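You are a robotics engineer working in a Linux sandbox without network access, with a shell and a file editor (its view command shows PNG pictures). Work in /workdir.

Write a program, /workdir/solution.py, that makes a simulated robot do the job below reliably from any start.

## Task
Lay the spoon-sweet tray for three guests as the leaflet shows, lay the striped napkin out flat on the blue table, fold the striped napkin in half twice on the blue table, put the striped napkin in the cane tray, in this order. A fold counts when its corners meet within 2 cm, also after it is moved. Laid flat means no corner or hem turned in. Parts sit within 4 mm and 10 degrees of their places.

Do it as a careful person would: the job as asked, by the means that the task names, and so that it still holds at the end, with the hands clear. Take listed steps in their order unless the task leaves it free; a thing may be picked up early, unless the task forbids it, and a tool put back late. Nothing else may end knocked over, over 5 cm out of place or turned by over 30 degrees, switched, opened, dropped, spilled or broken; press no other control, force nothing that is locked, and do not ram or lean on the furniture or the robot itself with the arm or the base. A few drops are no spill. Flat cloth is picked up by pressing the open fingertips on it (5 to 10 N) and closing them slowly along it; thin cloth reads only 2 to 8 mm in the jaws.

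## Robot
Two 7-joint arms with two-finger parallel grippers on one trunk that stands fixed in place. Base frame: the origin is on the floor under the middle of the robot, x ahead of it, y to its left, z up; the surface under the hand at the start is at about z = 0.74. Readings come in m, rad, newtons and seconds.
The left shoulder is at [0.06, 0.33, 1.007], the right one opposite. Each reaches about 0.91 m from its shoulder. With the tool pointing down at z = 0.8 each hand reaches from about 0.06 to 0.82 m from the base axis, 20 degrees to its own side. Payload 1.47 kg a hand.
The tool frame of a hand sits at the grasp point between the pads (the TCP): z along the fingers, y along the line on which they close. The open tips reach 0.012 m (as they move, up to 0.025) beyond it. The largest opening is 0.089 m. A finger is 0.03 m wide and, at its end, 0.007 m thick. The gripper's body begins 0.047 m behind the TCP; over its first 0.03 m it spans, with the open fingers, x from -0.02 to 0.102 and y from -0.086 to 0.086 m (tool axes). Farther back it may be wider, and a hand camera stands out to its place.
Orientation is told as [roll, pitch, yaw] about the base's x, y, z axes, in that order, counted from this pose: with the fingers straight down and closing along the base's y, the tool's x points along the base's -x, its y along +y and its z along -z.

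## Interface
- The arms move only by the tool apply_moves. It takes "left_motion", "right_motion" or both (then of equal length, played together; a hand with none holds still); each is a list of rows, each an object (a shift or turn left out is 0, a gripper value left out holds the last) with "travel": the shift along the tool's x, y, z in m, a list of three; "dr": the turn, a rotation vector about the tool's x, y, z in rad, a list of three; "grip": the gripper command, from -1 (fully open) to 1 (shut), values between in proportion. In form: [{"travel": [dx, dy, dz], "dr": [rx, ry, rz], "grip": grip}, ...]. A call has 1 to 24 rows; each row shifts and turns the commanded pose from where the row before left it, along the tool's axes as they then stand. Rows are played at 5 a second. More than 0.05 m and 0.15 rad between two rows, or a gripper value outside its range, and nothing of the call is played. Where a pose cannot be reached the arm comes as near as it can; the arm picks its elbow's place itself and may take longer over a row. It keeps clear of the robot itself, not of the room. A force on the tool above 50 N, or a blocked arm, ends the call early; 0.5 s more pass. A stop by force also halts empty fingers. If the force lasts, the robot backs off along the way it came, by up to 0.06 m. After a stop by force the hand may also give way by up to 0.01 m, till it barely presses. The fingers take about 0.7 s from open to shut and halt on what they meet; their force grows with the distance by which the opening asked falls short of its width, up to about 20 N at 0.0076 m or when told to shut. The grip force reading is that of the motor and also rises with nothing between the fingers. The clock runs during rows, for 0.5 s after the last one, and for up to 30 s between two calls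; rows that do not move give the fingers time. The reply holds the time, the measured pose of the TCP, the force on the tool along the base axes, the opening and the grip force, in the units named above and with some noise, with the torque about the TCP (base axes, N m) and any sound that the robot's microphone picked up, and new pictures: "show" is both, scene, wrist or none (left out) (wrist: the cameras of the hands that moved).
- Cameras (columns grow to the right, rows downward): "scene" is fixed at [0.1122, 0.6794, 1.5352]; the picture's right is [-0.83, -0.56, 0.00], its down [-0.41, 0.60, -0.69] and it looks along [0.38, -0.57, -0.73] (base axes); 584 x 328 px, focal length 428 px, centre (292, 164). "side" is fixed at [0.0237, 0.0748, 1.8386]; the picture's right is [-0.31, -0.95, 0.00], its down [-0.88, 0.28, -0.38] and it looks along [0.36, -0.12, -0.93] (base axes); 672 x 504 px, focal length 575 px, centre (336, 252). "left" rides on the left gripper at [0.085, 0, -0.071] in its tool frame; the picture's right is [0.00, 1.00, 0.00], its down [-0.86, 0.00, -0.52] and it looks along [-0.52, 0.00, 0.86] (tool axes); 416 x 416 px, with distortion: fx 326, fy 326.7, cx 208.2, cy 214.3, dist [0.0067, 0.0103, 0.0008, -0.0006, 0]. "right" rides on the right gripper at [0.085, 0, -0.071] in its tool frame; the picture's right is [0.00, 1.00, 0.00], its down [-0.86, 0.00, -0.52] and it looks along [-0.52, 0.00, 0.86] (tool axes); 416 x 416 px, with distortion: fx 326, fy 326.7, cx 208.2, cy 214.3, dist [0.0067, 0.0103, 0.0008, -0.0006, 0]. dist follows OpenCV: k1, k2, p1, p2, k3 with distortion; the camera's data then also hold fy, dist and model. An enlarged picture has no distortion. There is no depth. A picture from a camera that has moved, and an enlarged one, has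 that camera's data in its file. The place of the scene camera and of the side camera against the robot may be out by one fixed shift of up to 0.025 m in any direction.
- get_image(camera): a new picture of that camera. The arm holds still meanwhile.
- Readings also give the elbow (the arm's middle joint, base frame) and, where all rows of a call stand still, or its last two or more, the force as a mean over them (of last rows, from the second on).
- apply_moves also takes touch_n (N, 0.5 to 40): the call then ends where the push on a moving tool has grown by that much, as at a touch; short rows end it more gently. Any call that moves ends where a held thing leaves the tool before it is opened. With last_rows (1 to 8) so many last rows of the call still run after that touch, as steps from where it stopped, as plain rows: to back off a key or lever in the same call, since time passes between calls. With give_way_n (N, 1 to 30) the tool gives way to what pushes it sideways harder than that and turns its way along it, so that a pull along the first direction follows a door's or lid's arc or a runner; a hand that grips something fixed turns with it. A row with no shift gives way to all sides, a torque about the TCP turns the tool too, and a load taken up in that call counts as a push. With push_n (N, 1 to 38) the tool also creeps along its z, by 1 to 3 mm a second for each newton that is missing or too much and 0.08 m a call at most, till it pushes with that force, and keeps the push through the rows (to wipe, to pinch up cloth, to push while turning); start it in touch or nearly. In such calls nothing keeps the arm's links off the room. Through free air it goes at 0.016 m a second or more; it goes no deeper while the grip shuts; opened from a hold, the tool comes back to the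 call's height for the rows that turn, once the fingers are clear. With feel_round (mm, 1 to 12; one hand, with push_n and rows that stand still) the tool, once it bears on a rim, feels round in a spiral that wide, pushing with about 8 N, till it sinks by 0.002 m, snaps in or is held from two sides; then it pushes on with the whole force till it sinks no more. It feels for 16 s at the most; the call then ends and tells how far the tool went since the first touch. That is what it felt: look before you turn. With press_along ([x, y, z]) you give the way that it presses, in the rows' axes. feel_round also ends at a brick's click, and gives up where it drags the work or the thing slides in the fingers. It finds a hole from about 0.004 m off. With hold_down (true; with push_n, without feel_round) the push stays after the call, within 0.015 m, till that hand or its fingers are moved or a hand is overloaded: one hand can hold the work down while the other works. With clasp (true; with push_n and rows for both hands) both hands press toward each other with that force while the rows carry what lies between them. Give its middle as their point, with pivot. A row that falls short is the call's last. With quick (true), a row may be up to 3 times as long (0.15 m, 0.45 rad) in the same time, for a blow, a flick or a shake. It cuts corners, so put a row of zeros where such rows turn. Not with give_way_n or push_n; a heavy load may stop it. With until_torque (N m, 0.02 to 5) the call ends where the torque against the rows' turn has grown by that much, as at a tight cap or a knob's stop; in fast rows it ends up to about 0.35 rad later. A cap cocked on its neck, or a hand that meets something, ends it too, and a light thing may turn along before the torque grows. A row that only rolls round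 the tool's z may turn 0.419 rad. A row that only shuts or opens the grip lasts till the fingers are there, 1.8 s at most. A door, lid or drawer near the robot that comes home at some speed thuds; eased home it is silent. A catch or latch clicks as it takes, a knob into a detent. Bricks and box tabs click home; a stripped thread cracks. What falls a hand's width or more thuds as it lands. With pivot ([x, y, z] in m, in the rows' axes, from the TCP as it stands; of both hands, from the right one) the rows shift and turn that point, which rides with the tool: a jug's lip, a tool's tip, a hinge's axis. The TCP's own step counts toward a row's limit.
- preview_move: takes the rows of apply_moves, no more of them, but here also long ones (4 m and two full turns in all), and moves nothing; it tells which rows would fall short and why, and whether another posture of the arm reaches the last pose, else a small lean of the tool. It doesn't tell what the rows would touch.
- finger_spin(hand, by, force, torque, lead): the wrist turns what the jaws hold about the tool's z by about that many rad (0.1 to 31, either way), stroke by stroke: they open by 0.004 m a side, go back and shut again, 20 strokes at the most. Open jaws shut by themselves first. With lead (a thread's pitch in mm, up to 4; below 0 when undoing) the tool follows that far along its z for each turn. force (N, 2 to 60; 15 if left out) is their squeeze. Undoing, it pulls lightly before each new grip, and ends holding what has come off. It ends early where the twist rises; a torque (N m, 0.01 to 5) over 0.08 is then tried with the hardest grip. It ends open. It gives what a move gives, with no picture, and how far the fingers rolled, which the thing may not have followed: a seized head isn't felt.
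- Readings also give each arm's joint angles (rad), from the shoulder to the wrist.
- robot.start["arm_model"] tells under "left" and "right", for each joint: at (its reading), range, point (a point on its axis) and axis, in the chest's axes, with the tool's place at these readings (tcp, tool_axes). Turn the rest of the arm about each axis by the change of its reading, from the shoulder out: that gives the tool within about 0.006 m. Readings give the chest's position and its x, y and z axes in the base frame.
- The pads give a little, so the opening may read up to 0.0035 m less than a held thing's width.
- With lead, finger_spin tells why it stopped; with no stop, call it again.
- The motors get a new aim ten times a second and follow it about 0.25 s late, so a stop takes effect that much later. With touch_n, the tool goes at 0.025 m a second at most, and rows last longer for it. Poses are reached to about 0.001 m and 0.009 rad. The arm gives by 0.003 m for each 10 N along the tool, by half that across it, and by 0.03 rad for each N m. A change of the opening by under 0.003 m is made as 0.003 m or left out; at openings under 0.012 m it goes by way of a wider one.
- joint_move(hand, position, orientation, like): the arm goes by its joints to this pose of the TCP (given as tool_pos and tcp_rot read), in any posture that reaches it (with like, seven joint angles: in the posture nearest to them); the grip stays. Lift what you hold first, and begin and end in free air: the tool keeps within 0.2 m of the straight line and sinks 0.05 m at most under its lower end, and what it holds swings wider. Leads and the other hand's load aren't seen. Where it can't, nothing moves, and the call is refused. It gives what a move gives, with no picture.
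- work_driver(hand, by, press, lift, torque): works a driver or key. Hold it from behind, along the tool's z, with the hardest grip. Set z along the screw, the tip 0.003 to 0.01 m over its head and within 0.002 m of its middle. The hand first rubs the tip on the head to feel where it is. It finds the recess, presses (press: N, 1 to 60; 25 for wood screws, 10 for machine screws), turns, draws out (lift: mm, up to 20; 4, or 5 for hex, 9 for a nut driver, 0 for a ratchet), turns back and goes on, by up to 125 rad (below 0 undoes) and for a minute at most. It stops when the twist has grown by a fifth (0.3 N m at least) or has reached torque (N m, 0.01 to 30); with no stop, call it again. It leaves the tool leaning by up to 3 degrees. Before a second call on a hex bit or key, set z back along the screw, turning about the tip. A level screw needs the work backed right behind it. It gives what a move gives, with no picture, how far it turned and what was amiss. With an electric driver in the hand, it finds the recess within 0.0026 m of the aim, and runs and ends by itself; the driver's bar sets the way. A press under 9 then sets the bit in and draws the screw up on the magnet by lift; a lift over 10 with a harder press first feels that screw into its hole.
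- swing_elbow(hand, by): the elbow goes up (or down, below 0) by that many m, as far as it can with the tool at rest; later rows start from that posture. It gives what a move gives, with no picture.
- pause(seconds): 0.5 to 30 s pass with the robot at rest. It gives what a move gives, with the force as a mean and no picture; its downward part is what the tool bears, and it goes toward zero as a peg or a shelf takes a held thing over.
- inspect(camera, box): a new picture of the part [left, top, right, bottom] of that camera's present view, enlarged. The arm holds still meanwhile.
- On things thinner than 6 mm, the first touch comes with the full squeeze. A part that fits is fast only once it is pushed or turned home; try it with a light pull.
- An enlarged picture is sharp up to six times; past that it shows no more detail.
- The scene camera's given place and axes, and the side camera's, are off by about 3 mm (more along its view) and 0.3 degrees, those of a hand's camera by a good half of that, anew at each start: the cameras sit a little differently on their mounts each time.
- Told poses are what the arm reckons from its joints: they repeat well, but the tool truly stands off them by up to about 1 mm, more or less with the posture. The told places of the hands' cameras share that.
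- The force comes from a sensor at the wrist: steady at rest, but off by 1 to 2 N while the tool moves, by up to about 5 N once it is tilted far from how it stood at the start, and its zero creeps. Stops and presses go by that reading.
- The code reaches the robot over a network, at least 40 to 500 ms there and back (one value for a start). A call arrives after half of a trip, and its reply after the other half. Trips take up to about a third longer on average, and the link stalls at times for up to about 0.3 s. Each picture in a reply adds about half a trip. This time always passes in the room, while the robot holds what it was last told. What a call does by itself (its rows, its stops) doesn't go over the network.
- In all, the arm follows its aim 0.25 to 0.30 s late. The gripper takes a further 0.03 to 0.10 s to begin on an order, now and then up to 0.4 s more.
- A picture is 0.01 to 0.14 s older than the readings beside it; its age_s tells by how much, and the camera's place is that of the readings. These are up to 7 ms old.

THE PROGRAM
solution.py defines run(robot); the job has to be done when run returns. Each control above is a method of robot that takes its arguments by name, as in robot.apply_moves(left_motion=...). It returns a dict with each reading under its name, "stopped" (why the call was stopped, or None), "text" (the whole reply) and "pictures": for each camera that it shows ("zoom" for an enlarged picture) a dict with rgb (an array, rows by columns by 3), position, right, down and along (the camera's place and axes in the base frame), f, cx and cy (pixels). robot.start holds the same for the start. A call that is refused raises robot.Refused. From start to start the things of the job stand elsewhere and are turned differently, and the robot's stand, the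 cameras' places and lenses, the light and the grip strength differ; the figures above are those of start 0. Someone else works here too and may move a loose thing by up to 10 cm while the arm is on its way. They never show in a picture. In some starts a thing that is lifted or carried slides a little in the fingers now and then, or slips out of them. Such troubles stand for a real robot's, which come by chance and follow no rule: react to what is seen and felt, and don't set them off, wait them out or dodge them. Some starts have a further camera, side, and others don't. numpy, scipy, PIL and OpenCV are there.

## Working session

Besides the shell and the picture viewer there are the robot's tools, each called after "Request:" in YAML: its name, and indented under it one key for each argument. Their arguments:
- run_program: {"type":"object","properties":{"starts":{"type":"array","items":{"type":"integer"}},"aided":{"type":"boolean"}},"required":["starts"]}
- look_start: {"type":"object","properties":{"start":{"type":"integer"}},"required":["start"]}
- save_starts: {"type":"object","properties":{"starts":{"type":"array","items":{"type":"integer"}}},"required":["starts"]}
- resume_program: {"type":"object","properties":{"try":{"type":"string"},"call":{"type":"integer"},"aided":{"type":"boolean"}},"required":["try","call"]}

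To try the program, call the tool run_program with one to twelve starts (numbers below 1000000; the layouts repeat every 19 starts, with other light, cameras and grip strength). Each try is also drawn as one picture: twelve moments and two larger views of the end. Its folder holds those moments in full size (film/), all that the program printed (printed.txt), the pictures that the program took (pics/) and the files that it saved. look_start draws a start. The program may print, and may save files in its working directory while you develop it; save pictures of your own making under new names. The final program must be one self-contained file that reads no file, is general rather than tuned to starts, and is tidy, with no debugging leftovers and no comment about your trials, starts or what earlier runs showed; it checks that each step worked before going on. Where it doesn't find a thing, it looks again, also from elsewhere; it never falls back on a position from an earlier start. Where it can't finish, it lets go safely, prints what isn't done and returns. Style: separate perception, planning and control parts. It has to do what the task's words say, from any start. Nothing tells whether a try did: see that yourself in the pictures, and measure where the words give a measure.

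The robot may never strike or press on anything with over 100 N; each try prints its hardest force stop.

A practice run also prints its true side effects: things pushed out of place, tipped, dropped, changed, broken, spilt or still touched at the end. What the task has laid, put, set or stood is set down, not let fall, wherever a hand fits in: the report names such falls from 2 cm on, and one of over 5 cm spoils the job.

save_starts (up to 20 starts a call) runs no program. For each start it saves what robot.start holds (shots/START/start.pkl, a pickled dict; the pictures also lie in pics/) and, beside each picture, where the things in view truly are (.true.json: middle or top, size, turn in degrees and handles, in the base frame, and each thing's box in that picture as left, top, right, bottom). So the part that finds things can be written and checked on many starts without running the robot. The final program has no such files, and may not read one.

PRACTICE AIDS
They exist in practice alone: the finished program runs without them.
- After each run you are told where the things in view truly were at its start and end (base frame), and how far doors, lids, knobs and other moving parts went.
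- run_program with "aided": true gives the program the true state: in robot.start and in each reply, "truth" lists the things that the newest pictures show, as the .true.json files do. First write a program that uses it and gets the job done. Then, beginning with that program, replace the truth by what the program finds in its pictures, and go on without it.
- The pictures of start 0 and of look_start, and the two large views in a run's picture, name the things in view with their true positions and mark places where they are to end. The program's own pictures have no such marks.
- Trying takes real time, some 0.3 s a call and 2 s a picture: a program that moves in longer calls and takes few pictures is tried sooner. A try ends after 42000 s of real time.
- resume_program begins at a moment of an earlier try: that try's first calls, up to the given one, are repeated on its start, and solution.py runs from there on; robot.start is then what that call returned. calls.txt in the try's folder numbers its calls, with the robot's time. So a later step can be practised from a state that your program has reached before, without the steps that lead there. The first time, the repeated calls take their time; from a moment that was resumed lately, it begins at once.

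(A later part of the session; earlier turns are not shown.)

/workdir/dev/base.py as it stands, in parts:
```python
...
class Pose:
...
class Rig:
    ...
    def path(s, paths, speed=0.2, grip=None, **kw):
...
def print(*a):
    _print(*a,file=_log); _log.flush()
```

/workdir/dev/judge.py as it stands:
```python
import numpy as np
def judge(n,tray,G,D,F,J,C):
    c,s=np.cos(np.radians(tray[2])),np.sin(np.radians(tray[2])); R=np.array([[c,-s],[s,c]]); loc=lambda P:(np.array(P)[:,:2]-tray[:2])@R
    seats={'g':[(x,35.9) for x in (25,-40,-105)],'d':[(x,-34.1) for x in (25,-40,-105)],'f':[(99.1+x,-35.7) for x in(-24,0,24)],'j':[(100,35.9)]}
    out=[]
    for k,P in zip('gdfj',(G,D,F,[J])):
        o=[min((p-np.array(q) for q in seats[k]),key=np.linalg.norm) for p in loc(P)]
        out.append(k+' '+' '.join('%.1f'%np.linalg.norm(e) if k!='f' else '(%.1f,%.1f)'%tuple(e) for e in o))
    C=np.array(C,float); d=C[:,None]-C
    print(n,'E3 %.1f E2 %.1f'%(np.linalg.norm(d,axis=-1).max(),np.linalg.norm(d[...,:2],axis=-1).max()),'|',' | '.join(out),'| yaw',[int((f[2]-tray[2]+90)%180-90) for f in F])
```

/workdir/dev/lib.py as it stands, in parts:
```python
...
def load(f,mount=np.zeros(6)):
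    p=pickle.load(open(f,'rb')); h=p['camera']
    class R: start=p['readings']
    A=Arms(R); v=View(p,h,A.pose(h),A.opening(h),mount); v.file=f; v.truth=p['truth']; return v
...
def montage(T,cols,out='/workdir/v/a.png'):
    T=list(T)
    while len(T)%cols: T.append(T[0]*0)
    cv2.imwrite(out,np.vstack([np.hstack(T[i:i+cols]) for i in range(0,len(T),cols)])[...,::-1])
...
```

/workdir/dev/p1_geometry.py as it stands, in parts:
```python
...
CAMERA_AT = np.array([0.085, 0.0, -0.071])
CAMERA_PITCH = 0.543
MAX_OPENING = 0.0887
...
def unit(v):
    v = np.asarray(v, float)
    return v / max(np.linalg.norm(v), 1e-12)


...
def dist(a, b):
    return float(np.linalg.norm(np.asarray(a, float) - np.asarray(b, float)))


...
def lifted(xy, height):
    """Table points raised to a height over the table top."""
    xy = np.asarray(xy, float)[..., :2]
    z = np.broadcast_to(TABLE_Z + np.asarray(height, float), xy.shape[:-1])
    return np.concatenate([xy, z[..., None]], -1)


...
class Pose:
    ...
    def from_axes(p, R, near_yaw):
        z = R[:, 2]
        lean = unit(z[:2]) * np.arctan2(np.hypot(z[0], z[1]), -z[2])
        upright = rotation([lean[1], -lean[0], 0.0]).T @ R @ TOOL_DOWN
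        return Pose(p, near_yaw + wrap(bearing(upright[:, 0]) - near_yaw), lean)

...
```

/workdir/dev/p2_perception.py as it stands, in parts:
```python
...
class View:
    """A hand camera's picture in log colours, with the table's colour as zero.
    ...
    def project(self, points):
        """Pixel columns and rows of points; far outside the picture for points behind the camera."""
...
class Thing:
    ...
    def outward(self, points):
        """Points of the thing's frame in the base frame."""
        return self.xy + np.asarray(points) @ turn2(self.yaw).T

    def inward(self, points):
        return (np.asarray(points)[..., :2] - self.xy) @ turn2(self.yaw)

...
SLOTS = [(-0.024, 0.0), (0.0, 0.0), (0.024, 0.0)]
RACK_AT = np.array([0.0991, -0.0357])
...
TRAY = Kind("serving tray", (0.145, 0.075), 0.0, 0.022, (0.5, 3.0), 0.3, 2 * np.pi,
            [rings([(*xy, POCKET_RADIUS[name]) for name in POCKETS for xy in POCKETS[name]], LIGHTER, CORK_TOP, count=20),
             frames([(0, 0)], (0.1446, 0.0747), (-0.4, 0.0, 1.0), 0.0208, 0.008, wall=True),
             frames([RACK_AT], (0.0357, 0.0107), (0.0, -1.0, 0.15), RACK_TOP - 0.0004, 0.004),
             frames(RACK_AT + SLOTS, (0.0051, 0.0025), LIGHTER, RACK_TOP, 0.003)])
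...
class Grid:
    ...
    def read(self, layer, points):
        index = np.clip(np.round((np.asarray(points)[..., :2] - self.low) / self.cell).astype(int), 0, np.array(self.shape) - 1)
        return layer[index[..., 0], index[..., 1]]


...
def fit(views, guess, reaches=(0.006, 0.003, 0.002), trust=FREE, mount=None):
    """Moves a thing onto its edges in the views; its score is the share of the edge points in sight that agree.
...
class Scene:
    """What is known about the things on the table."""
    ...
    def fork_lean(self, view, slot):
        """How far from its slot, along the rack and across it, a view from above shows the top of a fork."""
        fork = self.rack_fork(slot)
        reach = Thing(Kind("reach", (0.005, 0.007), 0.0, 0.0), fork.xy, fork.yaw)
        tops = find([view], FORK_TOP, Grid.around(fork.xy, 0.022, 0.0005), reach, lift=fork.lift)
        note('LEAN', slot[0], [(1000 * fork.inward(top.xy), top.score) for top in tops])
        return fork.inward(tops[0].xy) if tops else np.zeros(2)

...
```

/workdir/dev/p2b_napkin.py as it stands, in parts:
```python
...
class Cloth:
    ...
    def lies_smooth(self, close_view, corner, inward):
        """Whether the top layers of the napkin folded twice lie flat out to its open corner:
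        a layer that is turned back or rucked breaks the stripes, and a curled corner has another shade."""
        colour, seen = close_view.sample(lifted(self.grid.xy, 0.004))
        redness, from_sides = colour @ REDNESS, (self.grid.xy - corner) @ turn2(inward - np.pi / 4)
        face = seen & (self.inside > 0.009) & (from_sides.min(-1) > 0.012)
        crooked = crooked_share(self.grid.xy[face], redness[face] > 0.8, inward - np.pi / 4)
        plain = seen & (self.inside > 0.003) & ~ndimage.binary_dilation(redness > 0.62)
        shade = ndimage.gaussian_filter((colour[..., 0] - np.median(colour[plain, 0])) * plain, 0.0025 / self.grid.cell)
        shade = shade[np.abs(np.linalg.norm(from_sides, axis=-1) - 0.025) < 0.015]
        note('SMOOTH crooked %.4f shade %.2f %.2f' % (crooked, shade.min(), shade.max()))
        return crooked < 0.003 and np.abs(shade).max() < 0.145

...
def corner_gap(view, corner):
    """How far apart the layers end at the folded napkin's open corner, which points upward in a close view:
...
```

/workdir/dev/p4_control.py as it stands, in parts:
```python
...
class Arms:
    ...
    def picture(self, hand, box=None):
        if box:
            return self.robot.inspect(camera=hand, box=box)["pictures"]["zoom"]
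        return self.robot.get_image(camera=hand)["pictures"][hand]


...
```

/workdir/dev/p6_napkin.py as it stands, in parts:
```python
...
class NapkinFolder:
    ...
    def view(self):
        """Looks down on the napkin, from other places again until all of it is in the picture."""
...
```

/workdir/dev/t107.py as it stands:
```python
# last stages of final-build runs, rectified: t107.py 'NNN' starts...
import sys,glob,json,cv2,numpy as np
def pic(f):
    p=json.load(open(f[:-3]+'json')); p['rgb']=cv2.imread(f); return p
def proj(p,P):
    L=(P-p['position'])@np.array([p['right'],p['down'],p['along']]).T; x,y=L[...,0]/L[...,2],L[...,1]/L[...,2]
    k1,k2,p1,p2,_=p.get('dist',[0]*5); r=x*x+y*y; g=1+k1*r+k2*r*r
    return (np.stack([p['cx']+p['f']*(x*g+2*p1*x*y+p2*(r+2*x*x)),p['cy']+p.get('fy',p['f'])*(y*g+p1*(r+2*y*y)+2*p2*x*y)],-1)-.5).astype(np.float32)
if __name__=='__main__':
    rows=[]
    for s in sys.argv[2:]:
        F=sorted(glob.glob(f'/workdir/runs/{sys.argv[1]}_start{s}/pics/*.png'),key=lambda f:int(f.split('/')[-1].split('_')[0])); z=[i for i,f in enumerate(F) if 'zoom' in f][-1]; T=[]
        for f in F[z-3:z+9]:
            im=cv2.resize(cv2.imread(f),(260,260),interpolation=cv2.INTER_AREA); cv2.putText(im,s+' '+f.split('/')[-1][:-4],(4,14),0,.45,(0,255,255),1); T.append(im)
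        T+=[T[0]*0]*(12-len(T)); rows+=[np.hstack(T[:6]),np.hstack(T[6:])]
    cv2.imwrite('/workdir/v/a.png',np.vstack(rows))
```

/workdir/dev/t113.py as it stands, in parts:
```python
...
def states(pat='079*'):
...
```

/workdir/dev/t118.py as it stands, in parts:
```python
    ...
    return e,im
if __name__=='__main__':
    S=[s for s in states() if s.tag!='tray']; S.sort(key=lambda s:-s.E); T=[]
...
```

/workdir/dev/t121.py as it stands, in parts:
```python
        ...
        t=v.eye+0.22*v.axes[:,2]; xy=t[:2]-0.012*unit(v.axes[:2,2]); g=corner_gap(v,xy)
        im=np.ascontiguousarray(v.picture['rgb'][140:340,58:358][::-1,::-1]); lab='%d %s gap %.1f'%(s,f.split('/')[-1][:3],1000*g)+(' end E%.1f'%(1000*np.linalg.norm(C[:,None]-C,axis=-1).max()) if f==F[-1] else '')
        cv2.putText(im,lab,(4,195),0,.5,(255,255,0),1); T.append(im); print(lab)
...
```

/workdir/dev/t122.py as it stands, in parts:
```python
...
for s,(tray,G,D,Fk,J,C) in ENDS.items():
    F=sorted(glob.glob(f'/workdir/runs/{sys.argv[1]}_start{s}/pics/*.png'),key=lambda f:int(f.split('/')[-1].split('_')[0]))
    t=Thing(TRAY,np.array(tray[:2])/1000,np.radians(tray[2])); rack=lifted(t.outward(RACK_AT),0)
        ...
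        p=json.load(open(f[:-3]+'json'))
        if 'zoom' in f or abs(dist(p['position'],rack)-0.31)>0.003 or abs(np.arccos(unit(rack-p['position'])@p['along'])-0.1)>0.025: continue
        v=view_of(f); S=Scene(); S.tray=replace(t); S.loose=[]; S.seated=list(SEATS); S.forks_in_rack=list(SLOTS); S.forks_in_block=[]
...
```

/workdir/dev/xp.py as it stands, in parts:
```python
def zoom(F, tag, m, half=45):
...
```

View /workdir/v/a.png

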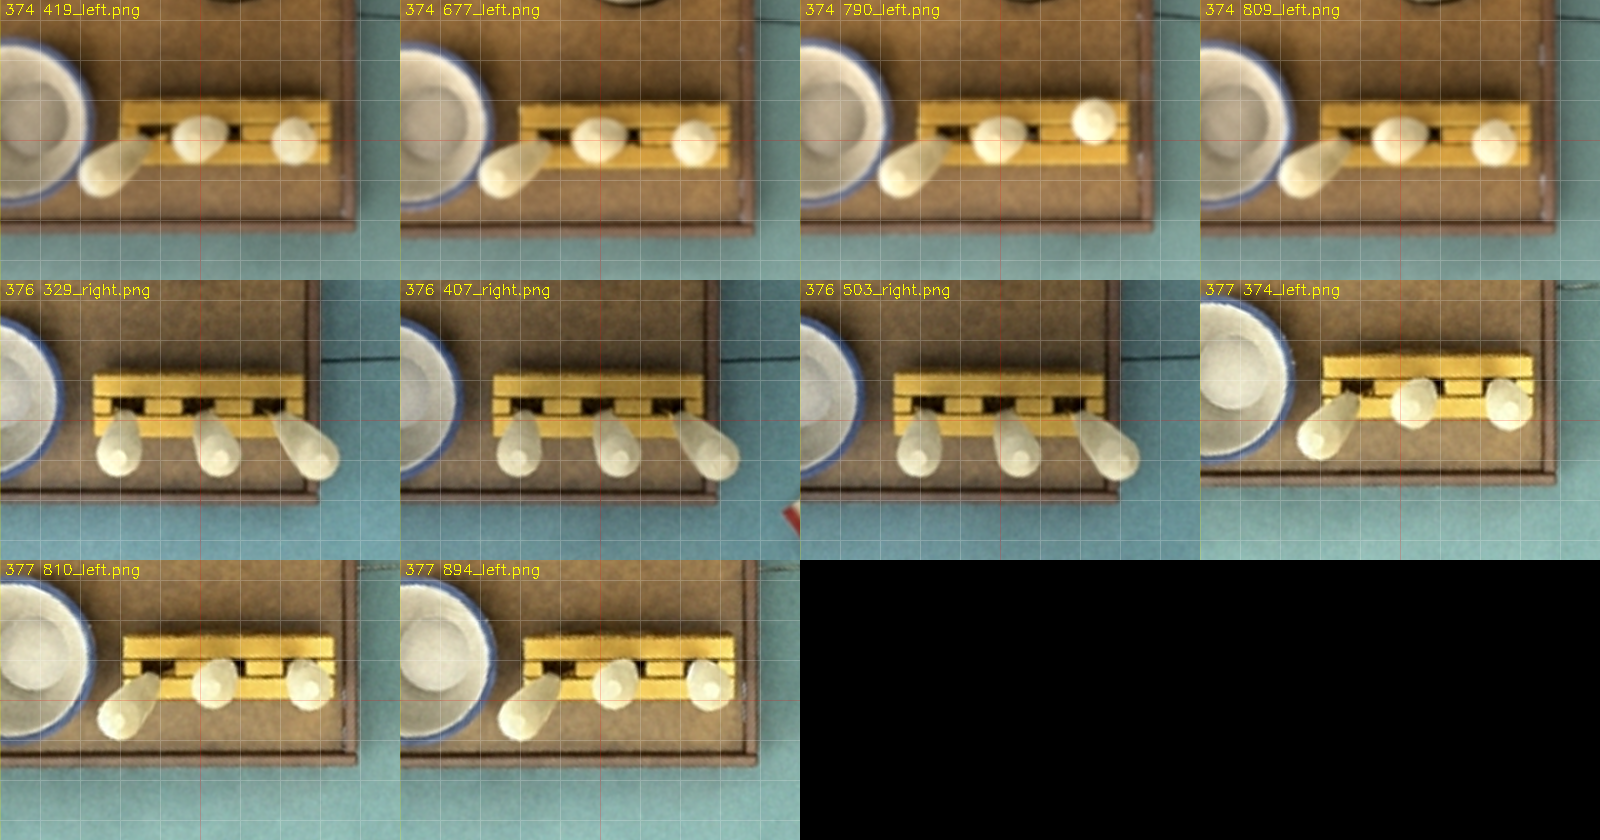

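```bash
cd /workdir/dev && cat > t123.py <<'EOF'
from lib import *
import json,judge
ENDS={}
judge.judge=lambda n,*a: ENDS.__setitem__(n,a)
exec(open('j%s.py'%sys.argv[1]).read())
Scene.fork_lean.__globals__['note']=lambda *a:None
CAM=np.array([[0,1,0],[-np.cos(CAMERA_PITCH),0,-np.sin(CAMERA_PITCH)],[-np.sin(CAMERA_PITCH),0,np.cos(CAMERA_PITCH)]]).T
def tool_of(p):
    R=np.array([p[a] for a in ('right','down','along')]).T@CAM.T; return Pose.from_axes(np.array(p['position'])-R@CAMERA_AT,R,0)
def view_of(f,m=np.zeros(6)):
    p=json.load(open(f[:-3]+'json')); p['rgb']=cv2.imread(f)[...,::-1].copy(); return View(p,'right',tool_of(p),MAX_OPENING,m)
if __name__=='__main__':
  for s,(tray,G,D,Fk,J,C) in ENDS.items():
    if s==380: continue
    F=sorted(glob.glob(f'/workdir/runs/{sys.argv[1]}_start{s}/pics/*.png'),key=lambda f:int(f.split('/')[-1].split('_')[0]))
    t=Thing(TRAY,np.array(tray[:2])/1000,np.radians(tray[2])); rack=lifted(t.outward(RACK_AT),0); last=None
    for f in F:
        p=json.load(open(f[:-3]+'json'))
        if 'zoom' in f or abs(dist(p['position'],rack)-0.31)>0.003 or abs(np.arccos(unit(rack-p['position'])@p['along'])-0.1)>0.025: continue
        last=f
    hand=last.split('_')[-1][:-4]; V=[]
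    for f in F[4:]:
        if hand in f.split('/')[-1]:
            q=tool_of(json.load(open(f[:-3]+'json')))
            if np.linalg.norm(q.lean)<0.03: V.append(view_of(f))
            if len(V)==5: break
    m=np.zeros(6); found=fit(V,t,(0.008,0.004,0.002,0.002),mount=m); S=Scene(); S.tray=found; v=view_of(last,m)
    print(s,hand,'fit',1000*(found.xy-t.xy),'%.2f %.2f'%(np.degrees(found.yaw),found.score),'mount',np.round(1000*m,1),'tops',[np.round(1000*S.fork_lean(v,k),1).tolist() for k in SLOTS])
    u=replace(t,yaw=found.yaw); print('     middles with fitted yaw',sorted(tuple(np.round(1000*(u.inward(np.array(f[:2])/1000)-RACK_AT),1).tolist()) for f in Fk))
EOF
OMP_NUM_THREADS=1 python t123.py 080
```

```text
374 left fit [1.8763 1.1018] -84.72 0.96 mount [ 0.3 -0.8 -1.7 -0.8  0.1 -0.1] tops [[-1.1, -5.5], [-1.6, 3.2], [-0.7, 2.2]]
     middles with fitted yaw [(-24.3, -2.4), (-0.7, 2.5), (23.3, 2.3)]
375 left fit [1.3958 0.4314] -82.03 0.97 mount [ 0.6  1.   0.2 -1.2  0.5  0.1] tops [[-1.2, 3.0], [-1.0, 2.8], [-0.7, 2.9]]
     middles with fitted yaw [(-25.0, 2.1), (-0.9, 1.8), (23.3, 1.4)]
376 right fit [ 0.0968 -0.1809] -92.43 0.72 mount [-0.8 -1.2 -0.9  0.8 -0.9 -0.2] tops [[-0.0, -4.6], [0.9, -4.4], [1.3, -5.0]]
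     middles with fitted yaw [(-24.4, -3.2), (0.6, -3.1), (24.7, -3.1)]
377 left fit [ 1.8948 -0.6321] -92.88 0.98 mount [-0.4 -1.2  0.3  0.3  0.3  0.3] tops [[0.2, -3.9], [-0.7, 4.0], [-0.9, 3.5]]
     middles with fitted yaw [(-23.1, -1.5), (-0.3, 2.6), (22.7, 2.8)]
378 left fit [-0.9266  1.1241] -95.02 0.98 mount [ 1.3  1.2  0.4 -0.1  0.8 -0.1] tops [[-1.1, 2.5], [-0.1, 3.1], [0.0, 2.3]]
     middles with fitted yaw [(-24.9, 2.1), (-0.8, 2.2), (23.4, 1.3)]
379 right fit [0.9298 0.5936] -83.34 0.65 mount [ 0.8  0.3 -1.2  0.5 -0.7 -0.7] tops [[-0.4, 2.6], [0.1, 2.6], [0.3, 2.6]]
     middles with fitted yaw [(-24.5, 1.8), (-0.5, 1.0), (23.7, 1.2)]
381 left fit [ 1.2972 -1.6073] -98.16 0.96 mount [ 1.2 -0.5  0.8 -1.2  1.2  0.2] tops [[-1.1, 2.6], [0.4, 0.0], [0.1, 2.4]]
     middles with fitted yaw [(-24.6, 1.9), (0.9, 0.5), (24.0, 1.8)]
382 left fit [-0.8179 -0.8032] -79.35 0.98 mount [-1.5  0.3 -1.  -0.1  0.7  1. ] tops [[-0.2, 3.3], [-0.6, 3.7], [-0.2, 3.3]]
     middles with fitted yaw [(-24.0, 2.2), (-0.6, 1.9), (23.7, 1.4)]
383 left fit [ 0.6791 -1.0943] 179.06 0.99 mount [-0.2  1.4 -0.8  0.4  0.3  0.2] tops [[1.1, -3.4], [1.0, -3.7], [0.0, -4.1]]
     middles with fitted yaw [(-23.5, -2.1), (0.5, -2.7), (23.5, -2.3)]
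384 left fit [0.5306 1.3269] -84.44 0.97 mount [-2.  -0.3  1.2 -1.7 -2.4 -0.7] tops [[-0.7, 2.6], [-0.8, 2.7], [0.1, 2.1]]
     middles with fitted yaw [(-24.1, 1.3), (-0.0, 0.9), (24.1, 0.6)]
385 left fit [0.4471 0.4943] -88.19 0.97 mount [-1.6 -2.5  3.1  2.9 -0.4  0.4] tops [[0.0, -3.6], [0.5, 3.3], [0.8, 2.7]]
     middles with fitted yaw [(-23.2, -1.7), (0.9, 2.5), (24.9, 1.8)]
```

```bash
cd /workdir/dev && cat > t124.py <<'EOF'
from t107 import *
rows=[]
for s in (377,379,383,384):
    F=sorted(glob.glob(f'/workdir/runs/080_start{s}/pics/*.png'),key=lambda f:int(f.split('/')[-1].split('_')[0])); z=[i for i,f in enumerate(F) if 'zoom' in f][-1]; T=[]
    O=[f for f in F[:z] if 'right' in f.split('/')[-1] and abs(json.load(open(f[:-3]+'json'))['position'][2]-1.195)<0.012][-5:]
    for f in O:
        im=cv2.resize(cv2.imread(f)[50:320,73:343],(300,300),interpolation=cv2.INTER_CUBIC); cv2.putText(im,'%d '%s+f.split('/')[-1][:-4],(4,14),0,.45,(0,255,255),1); T.append(im)
    T.append(cv2.resize(cv2.imread(F[z-1]),(300,300),interpolation=cv2.INTER_AREA))
    rows.append(np.hstack(T))
cv2.imwrite('/workdir/v/a.png',np.vstack(rows))
T=[]
for s in (377,379,383,384):
    F=sorted(glob.glob(f'/workdir/runs/080_start{s}/pics/*zoom.png'),key=lambda f:int(f.split('/')[-1].split('_')[0]))
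    T.append(cv2.resize(cv2.imread(F[-1])[140:330][::-1,::-1],None,fx=2,fy=2,interpolation=cv2.INTER_CUBIC))
cv2.imwrite('/workdir/v/b.png',np.vstack([np.hstack(T[:2]),np.hstack(T[2:])]))
EOF
OMP_NUM_THREADS=1 python t124.py
```

```text
(no output)
```

View /workdir/v/a.png

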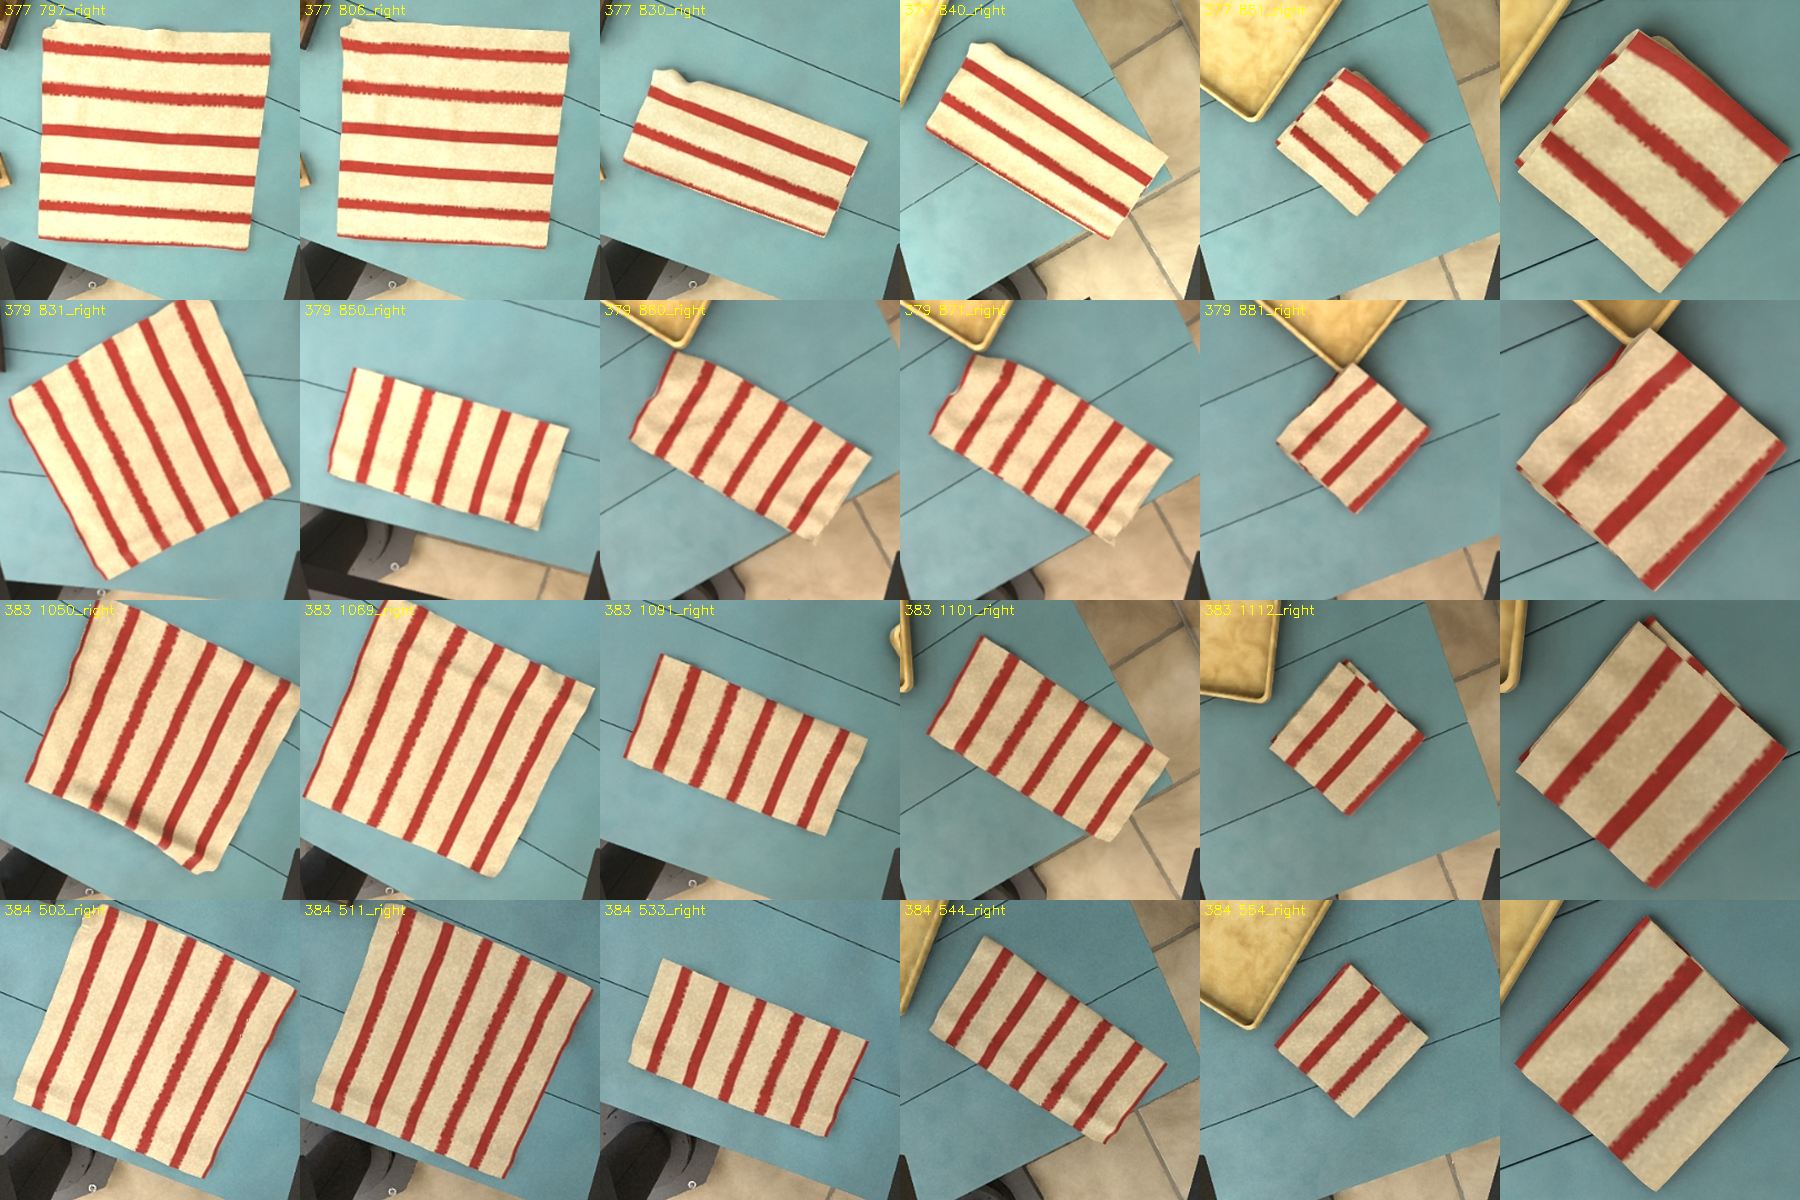

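View /workdir/v/b.png

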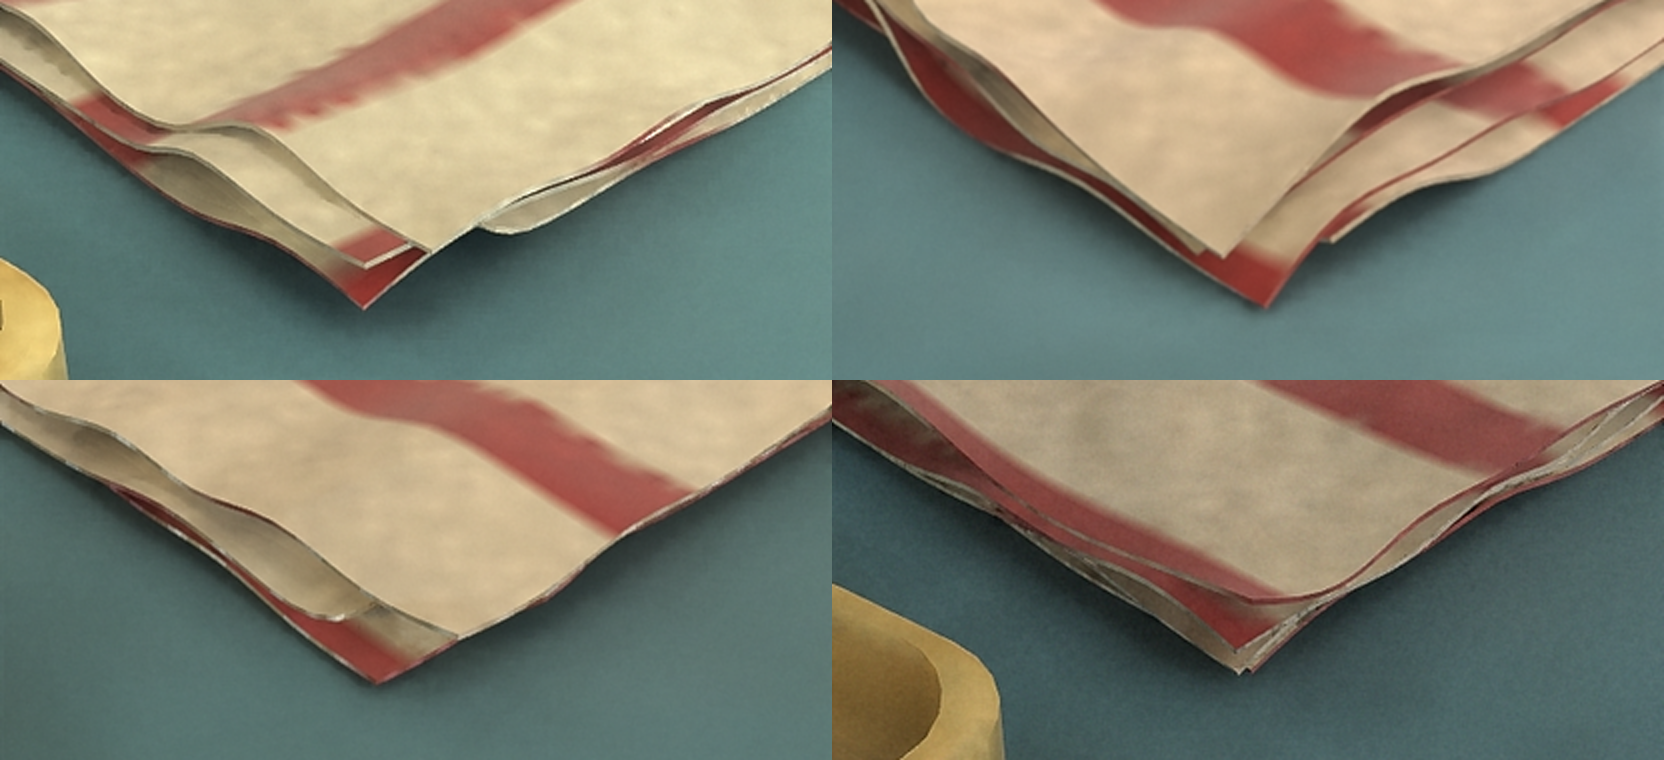

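```bash
cd /workdir/dev && cat > t125.py <<'EOF'
# true corners of the flat states that were accepted
from lib import *
import re
from t103 import mount_of
rows=[]
for d in sorted(glob.glob('/workdir/runs/07[24679]_*')):
    if not os.path.exists(d+'/log.txt'): continue
    n=None; cur=None
    for l in open(d+'/log.txt'):
        w=l.split()
        if not w: continue
        if w[0]=='SNAP' and w[1]=='view': n=int(w[2])
        if w[0]=='FOLD' and n:
            v=load(f'{d}/c{n:03d}.pkl'); t=[t for t in v.truth or [] if t['name']=='striped napkin']
            if not t: continue
            t=t[0]; C=np.array(t['own_corners']); z=C[:,0]+1j*C[:,1]; o=np.argsort(np.angle(z-z.mean())); ideal=np.zeros(4,complex); ideal[o]=0.27/np.sqrt(2)*1j**np.arange(4)
            short=[]
            for k in range(4):
                m=np.arange(4)!=k; a,b=z[m]-z[m].mean(),ideal[m]-ideal[m].mean(); r=(a*b.conj()).sum(); r/=abs(r); p=z[m].mean()+(ideal[k]-ideal[m].mean())*r
                short.append(-1000*((z[k]-p)*(ideal[k]*r).conj()/abs(ideal[k])).real)
            cur=[d[-12:],n,np.round(short).astype(int),np.round(1000*C[:,2]-740).astype(int),{k:v for k,v in t.items() if 'open' in k},'']; rows.append(cur)
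        if w[0]=='SMOOTH' and cur and not cur[-1]:
            v=load(f'{d}/c{n:03d}.pkl'); C=np.array([t for t in v.truth if t['name']=='striped napkin'][0]['own_corners']); D=np.linalg.norm(C[:,None]-C,axis=-1)
            cur[-1]='E%.0f outlier %d z %s'%(1000*D.max(),D.sum(1).argmax(),np.round(1000*C[:,2]-740).astype(int))
for r in rows: print(*r)
EOF
OMP_NUM_THREADS=1 python t125.py
```

```text
072_start311 601 [3 1 0 4] [15  2  1  1] {'lies_open': 0.97} 
072_start312 397 [-4  5  4  5] [1 5 9 1] {'lies_open': 0.96} 
072_start312 544 [-5 10  0  3] [1 9 8 1] {'lies_open': 0.99} 
072_start316 388 [-6  0 -1 -3] [1 6 1 1] {'lies_open': 0.98} 
072_start321 408 [-6 10 -4  7] [1 1 1 1] {'lies_open': 0.96} 
072_start322 521 [-2  1 -4  0] [2 6 1 1] {'lies_open': 0.99} 
072_start324 457 [-1  1 -7  4] [1 3 1 1] {'lies_open': 0.97} 
072_start326 576 [-4 21 -5 11] [4 3 2 2] {'lies_open': 0.95} 
072_start328 476 [ 1 -2 -4 -2] [8 1 1 1] {'lies_open': 0.99} 
072_start334 493 [-3  1 -6 -1] [6 4 1 1] {'lies_open': 0.98} 
074_start320 445 [-4  4 -2  3] [8 2 1 2] {'lies_open': 0.97} 
074_start325 560 [ 3  1 -3 -2] [1 5 1 1] {'lies_open': 0.98} 
074_start325 677 [-5  9 -4  1] [1 8 1 1] {'lies_open': 0.98} 
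074_start327 479 [-4  0 -7  0] [1 1 1 1] {'lies_open': 0.97} 
074_start327 597 [-2 11 -5  3] [1 1 1 1] {'lies_open': 0.95} 
074_start329 558 [-1  3  4  2] [1 9 1 6] {'lies_open': 0.97} 
074_start333 561 [ 0  2 -1  1] [1 1 1 1] {'lies_open': 0.98} 
074_start336 554 [0 3 0 3] [1 7 1 1] {'lies_open': 0.98} 
074_start338 386 [-4  2  1  3] [1 5 5 1] {'lies_open': 0.97} 
074_start340 685 [-4  9 -8  0] [7 9 1 1] {'lies_open': 0.97} 
074_start347 383 [-5 -1 -6 -3] [4 1 1 1] {'lies_open': 0.99} 
074_start347 550 [-2  5 -4 10] [ 1  1  1 22] {'lies_open': 0.98} 
074_start351 483 [ 0  4 -3 -2] [ 1 10  1  1] {'lies_open': 0.98} 
074_start353 456 [-3  1 -5  0] [2 1 1 1] {'lies_open': 0.99} 
074_start356 519 [-2  4 -7  1] [6 7 1 1] {'lies_open': 0.99} 
074_start356 674 [ 1  3 -1  2] [1 7 1 1] {'lies_open': 0.97} 
076_start323 150 [-4 -3 -2 -1] [3 1 4 1] {'lies_open': 0.99} E9 outlier 1 z [3 8 1 2]
076_start323 387 [ 0  0 11 -5] [ 9  1 15  1] {'lies_open': 0.99} 
076_start330 218 [0 1 2 0] [1 1 1 8] {'lies_open': 0.98} E12 outlier 3 z [11 10  5  1]
076_start331 105 [-5  1 -1  1] [1 6 1 1] {'lies_open': 0.98} E18 outlier 3 z [1 1 1 1]
076_start331 203 [-5  0  0  0] [ 1  7 10  1] {'lies_open': 0.99} E17 outlier 1 z [2 1 8 1]
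076_start331 419 [-4  2 -1  0] [1 6 2 1] {'lies_open': 0.99} E9 outlier 3 z [12 10  8 12]
076_start331 535 [-4 12  2  2] [ 1 12  4  3] {'lies_open': 0.97} E17 outlier 2 z [ 2 10  5  4]
076_start335 95 [-4 -4  0  0] [1 3 1 1] {'lies_open': 0.98} E9 outlier 3 z [1 2 3 1]
076_start335 209 [-2 -2 -2 -1] [1 3 9 1] {'lies_open': 0.98} E11 outlier 3 z [2 3 4 7]
076_start335 336 [ 1  1 -3 -1] [1 1 3 1] {'lies_open': 0.98} E8 outlier 2 z [2 2 8 1]
076_start335 442 [4 9 1 0] [ 1  3 12  1] {'lies_open': 0.94} E22 outlier 2 z [ 2  3 18  1]
076_start341 304 [-4 -1  3  3] [1 7 6 1] {'lies_open': 0.99} E15 outlier 1 z [2 1 8 1]
076_start341 630 [8 6 5 0] [10  1 11  1] {'lies_open': 0.97} E15 outlier 1 z [13  2 10 10]
076_start343 364 [-3  6 -8 11] [ 1  5  1 12] {'lies_open': 0.97} E25 outlier 1 z [14 17  1  7]
076_start343 552 [ 0  6 -3 14] [ 7  9  1 13] {'lies_open': 0.98} E18 outlier 0 z [ 1 18 17 11]
076_start343 698 [-3  6  1  5] [ 1  1  1 12] {'lies_open': 0.97} E18 outlier 3 z [ 8  4  3 16]
076_start345 183 [-6  7 -5  0] [3 8 3 1] {'lies_open': 0.99} E16 outlier 0 z [8 4 1 7]
076_start357 378 [ 0  4 -5  4] [3 2 2 2] {'lies_open': 0.98} E17 outlier 3 z [ 1  2  7 16]
076_start357 608 [-1  1  0  5] [ 4  1  3 11] {'lies_open': 0.97} E12 outlier 3 z [ 9 11 12  1]
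076_start358 109 [ 4 10 -1  6] [1 8 1 1] {'lies_open': 0.96} E15 outlier 1 z [7 0 2 2]
076_start358 469 [-6  8 -7  9] [3 1 3 9] {'lies_open': 0.99} E12 outlier 0 z [ 1 10 12  9]
076_start370 227 [-3  9 -4 10] [ 4  7  3 18] {'lies_open': 0.98} E23 outlier 1 z [ 8 15  1  5]
076_start370 420 [ 2 -2 -2  0] [10  1  1  1] {'lies_open': 0.99} E10 outlier 3 z [3 2 1 4]
076_start371 207 [-5  0 -1  5] [ 1  3  1 10] {'lies_open': 0.99} E11 outlier 3 z [11  1  4  4]
076_start371 457 [-5  3  0 10] [ 1  7  2 13] {'lies_open': 0.98} E20 outlier 3 z [14 15 21  1]
076_start372 147 [1 8 5 0] [ 1 10 13  1] {'lies_open': 0.97} E28 outlier 1 z [19 26  1  2]
079_start323 106 [-5 -1  2  3] [1 3 3 2] {'lies_open': 0.97} E15 outlier 3 z [1 1 6 1]
079_start323 331 [-3  2 -6  3] [1 1 2 1] {'lies_open': 0.98} E14 outlier 3 z [4 4 4 7]
079_start323 520 [-5  2 -3  0] [1 1 2 3] {'lies_open': 0.97} E17 outlier 0 z [1 7 1 3]
079_start330 117 [ 0  4 -1  3] [2 1 3 1] {'lies_open': 0.96} E10 outlier 1 z [11  1  6 11]
079_start330 393 [-3  4 -2  5] [1 4 3 1] {'lies_open': 0.97} E14 outlier 3 z [ 2  3  9 12]
079_start331 160 [-2 -1 -5  1] [ 1  1  1 12] {'lies_open': 0.99} E13 outlier 1 z [ 7 11  4  3]
079_start331 471 [ 1  4 -4 -3] [3 6 1 3] {'lies_open': 0.98} E17 outlier 3 z [10  4  5  2]
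079_start335 212 [-6  0 -3  3] [7 1 1 1] {'lies_open': 0.99} E9 outlier 0 z [16 14 11  9]
079_start335 372 [-5  9 -4 12] [6 2 2 1] {'lies_open': 0.95} E10 outlier 1 z [7 1 8 6]
079_start345 117 [ 0  9 -8  6] [1 1 1 1] {'lies_open': 0.96} E17 outlier 1 z [1 1 1 1]
079_start345 331 [-4  1 -3 14] [ 1  1  1 21] {'lies_open': 0.98} E12 outlier 3 z [1 6 9 1]
079_start345 463 [-2 -2  0 10] [ 1  1  4 12] {'lies_open': 0.97} E13 outlier 2 z [1 8 9 1]
079_start358 143 [-5  0 -7 -3] [2 1 1 2] {'lies_open': 1.0} E10 outlier 0 z [6 1 1 3]
079_start358 405 [-5  7  3  1] [1 2 1 1] {'lies_open': 0.97} E9 outlier 3 z [2 3 5 1]
079_start362 257 [-3  4  0 14] [ 1  7 11 18] {'lies_open': 0.99} E21 outlier 2 z [ 2  1 11  0]
079_start362 443 [-1  0 -4  8] [ 1  4  1 15] {'lies_open': 0.99} E31 outlier 3 z [ 4  8 11 14]
079_start365 233 [-7  4 -3 11] [ 1  6  1 15] {'lies_open': 0.99} E13 outlier 3 z [1 4 6 1]
079_start365 498 [-2  4 -5  7] [ 1  9  1 10] {'lies_open': 0.99} E11 outlier 2 z [1 1 7 0]
079_start366 186 [ 0  0 -6 -3] [3 2 1 1] {'lies_open': 0.99} E13 outlier 1 z [ 3 11  1  1]
079_start366 370 [-5  0  1  1] [1 1 4 1] {'lies_open': 0.99} E9 outlier 3 z [2 3 4 5]
079_start370 220 [-4  8 -2  3] [ 1 10  1  1] {'lies_open': 0.97} E11 outlier 1 z [7 1 2 6]
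079_start371 152 [-3  3 -5 -1] [4 6 1 1] {'lies_open': 0.98} E16 outlier 1 z [ 6 11  1  2]
079_start371 374 [ 3 -4  0  3] [5 5 1 1] {'lies_open': 0.98} 
079_start372 208 [-3  3  3  2] [ 3 12  1  4] {'lies_open': 0.98} E20 outlier 0 z [21 10  1  1]
079_start372 486 [ 0  5 -1  1] [1 1 1 2] {'lies_open': 0.99} E13 outlier 2 z [2 7 6 4]
```

```bash
cd /workdir/dev && cat > t126.py <<'EOF'
from t113 import *
import json,judge
ENDS={}
judge.judge=lambda n,*a: ENDS.__setitem__(n,np.array(a[-1])/1000)
exec(open('j080.py').read())
def view_of(f):
    p=json.load(open(f[:-3]+'json')); p['rgb']=cv2.imread(f)[...,::-1].copy(); return View(p,'right',Pose([0,0,5]),0.08,np.zeros(6))
def all_cases():
    out=[]
    for s in states():
        if s.tag!='tray' and float(s.sm.split()[0])<0.003: out.append((s.name,s.E,s.view('0.0,0.9'),s.xy,s.C))
    for s,C in ENDS.items():
        F=sorted(glob.glob(f'/workdir/runs/080_start{s}/pics/*zoom*.png'),key=lambda f:int(f.split('/')[-1].split('_')[0]))
        v=view_of(F[-1]); t=v.eye+0.22*v.axes[:,2]; E=1000*np.linalg.norm(C[:,None]-C,axis=-1).max()
        out.append(('%d end E%.0f'%(s,E),E,v,t[:2]-0.012*unit(v.axes[:2,2]),None))
    return sorted(out,key=lambda c:-c[1])
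if __name__=='__main__':
    T=[]
    for name,E,v,xy,C in all_cases():
        if 'wi' in name: continue
        im=v.picture['rgb'].copy()
        if C is not None:
            for q in v.project(C)+.5: cv2.circle(im,tuple(q.astype(int).tolist()),2,(0,220,0),-1)
        im=np.ascontiguousarray(im[150:330,58:358][::-1,::-1]); cv2.putText(im,name+' gap %.1f'%(1000*corner_gap(v,xy)),(4,175),0,.45,(255,255,0),1); T.append(im)
    montage(T,6)
EOF
OMP_NUM_THREADS=1 python t126.py
```

```text
(no output)
```

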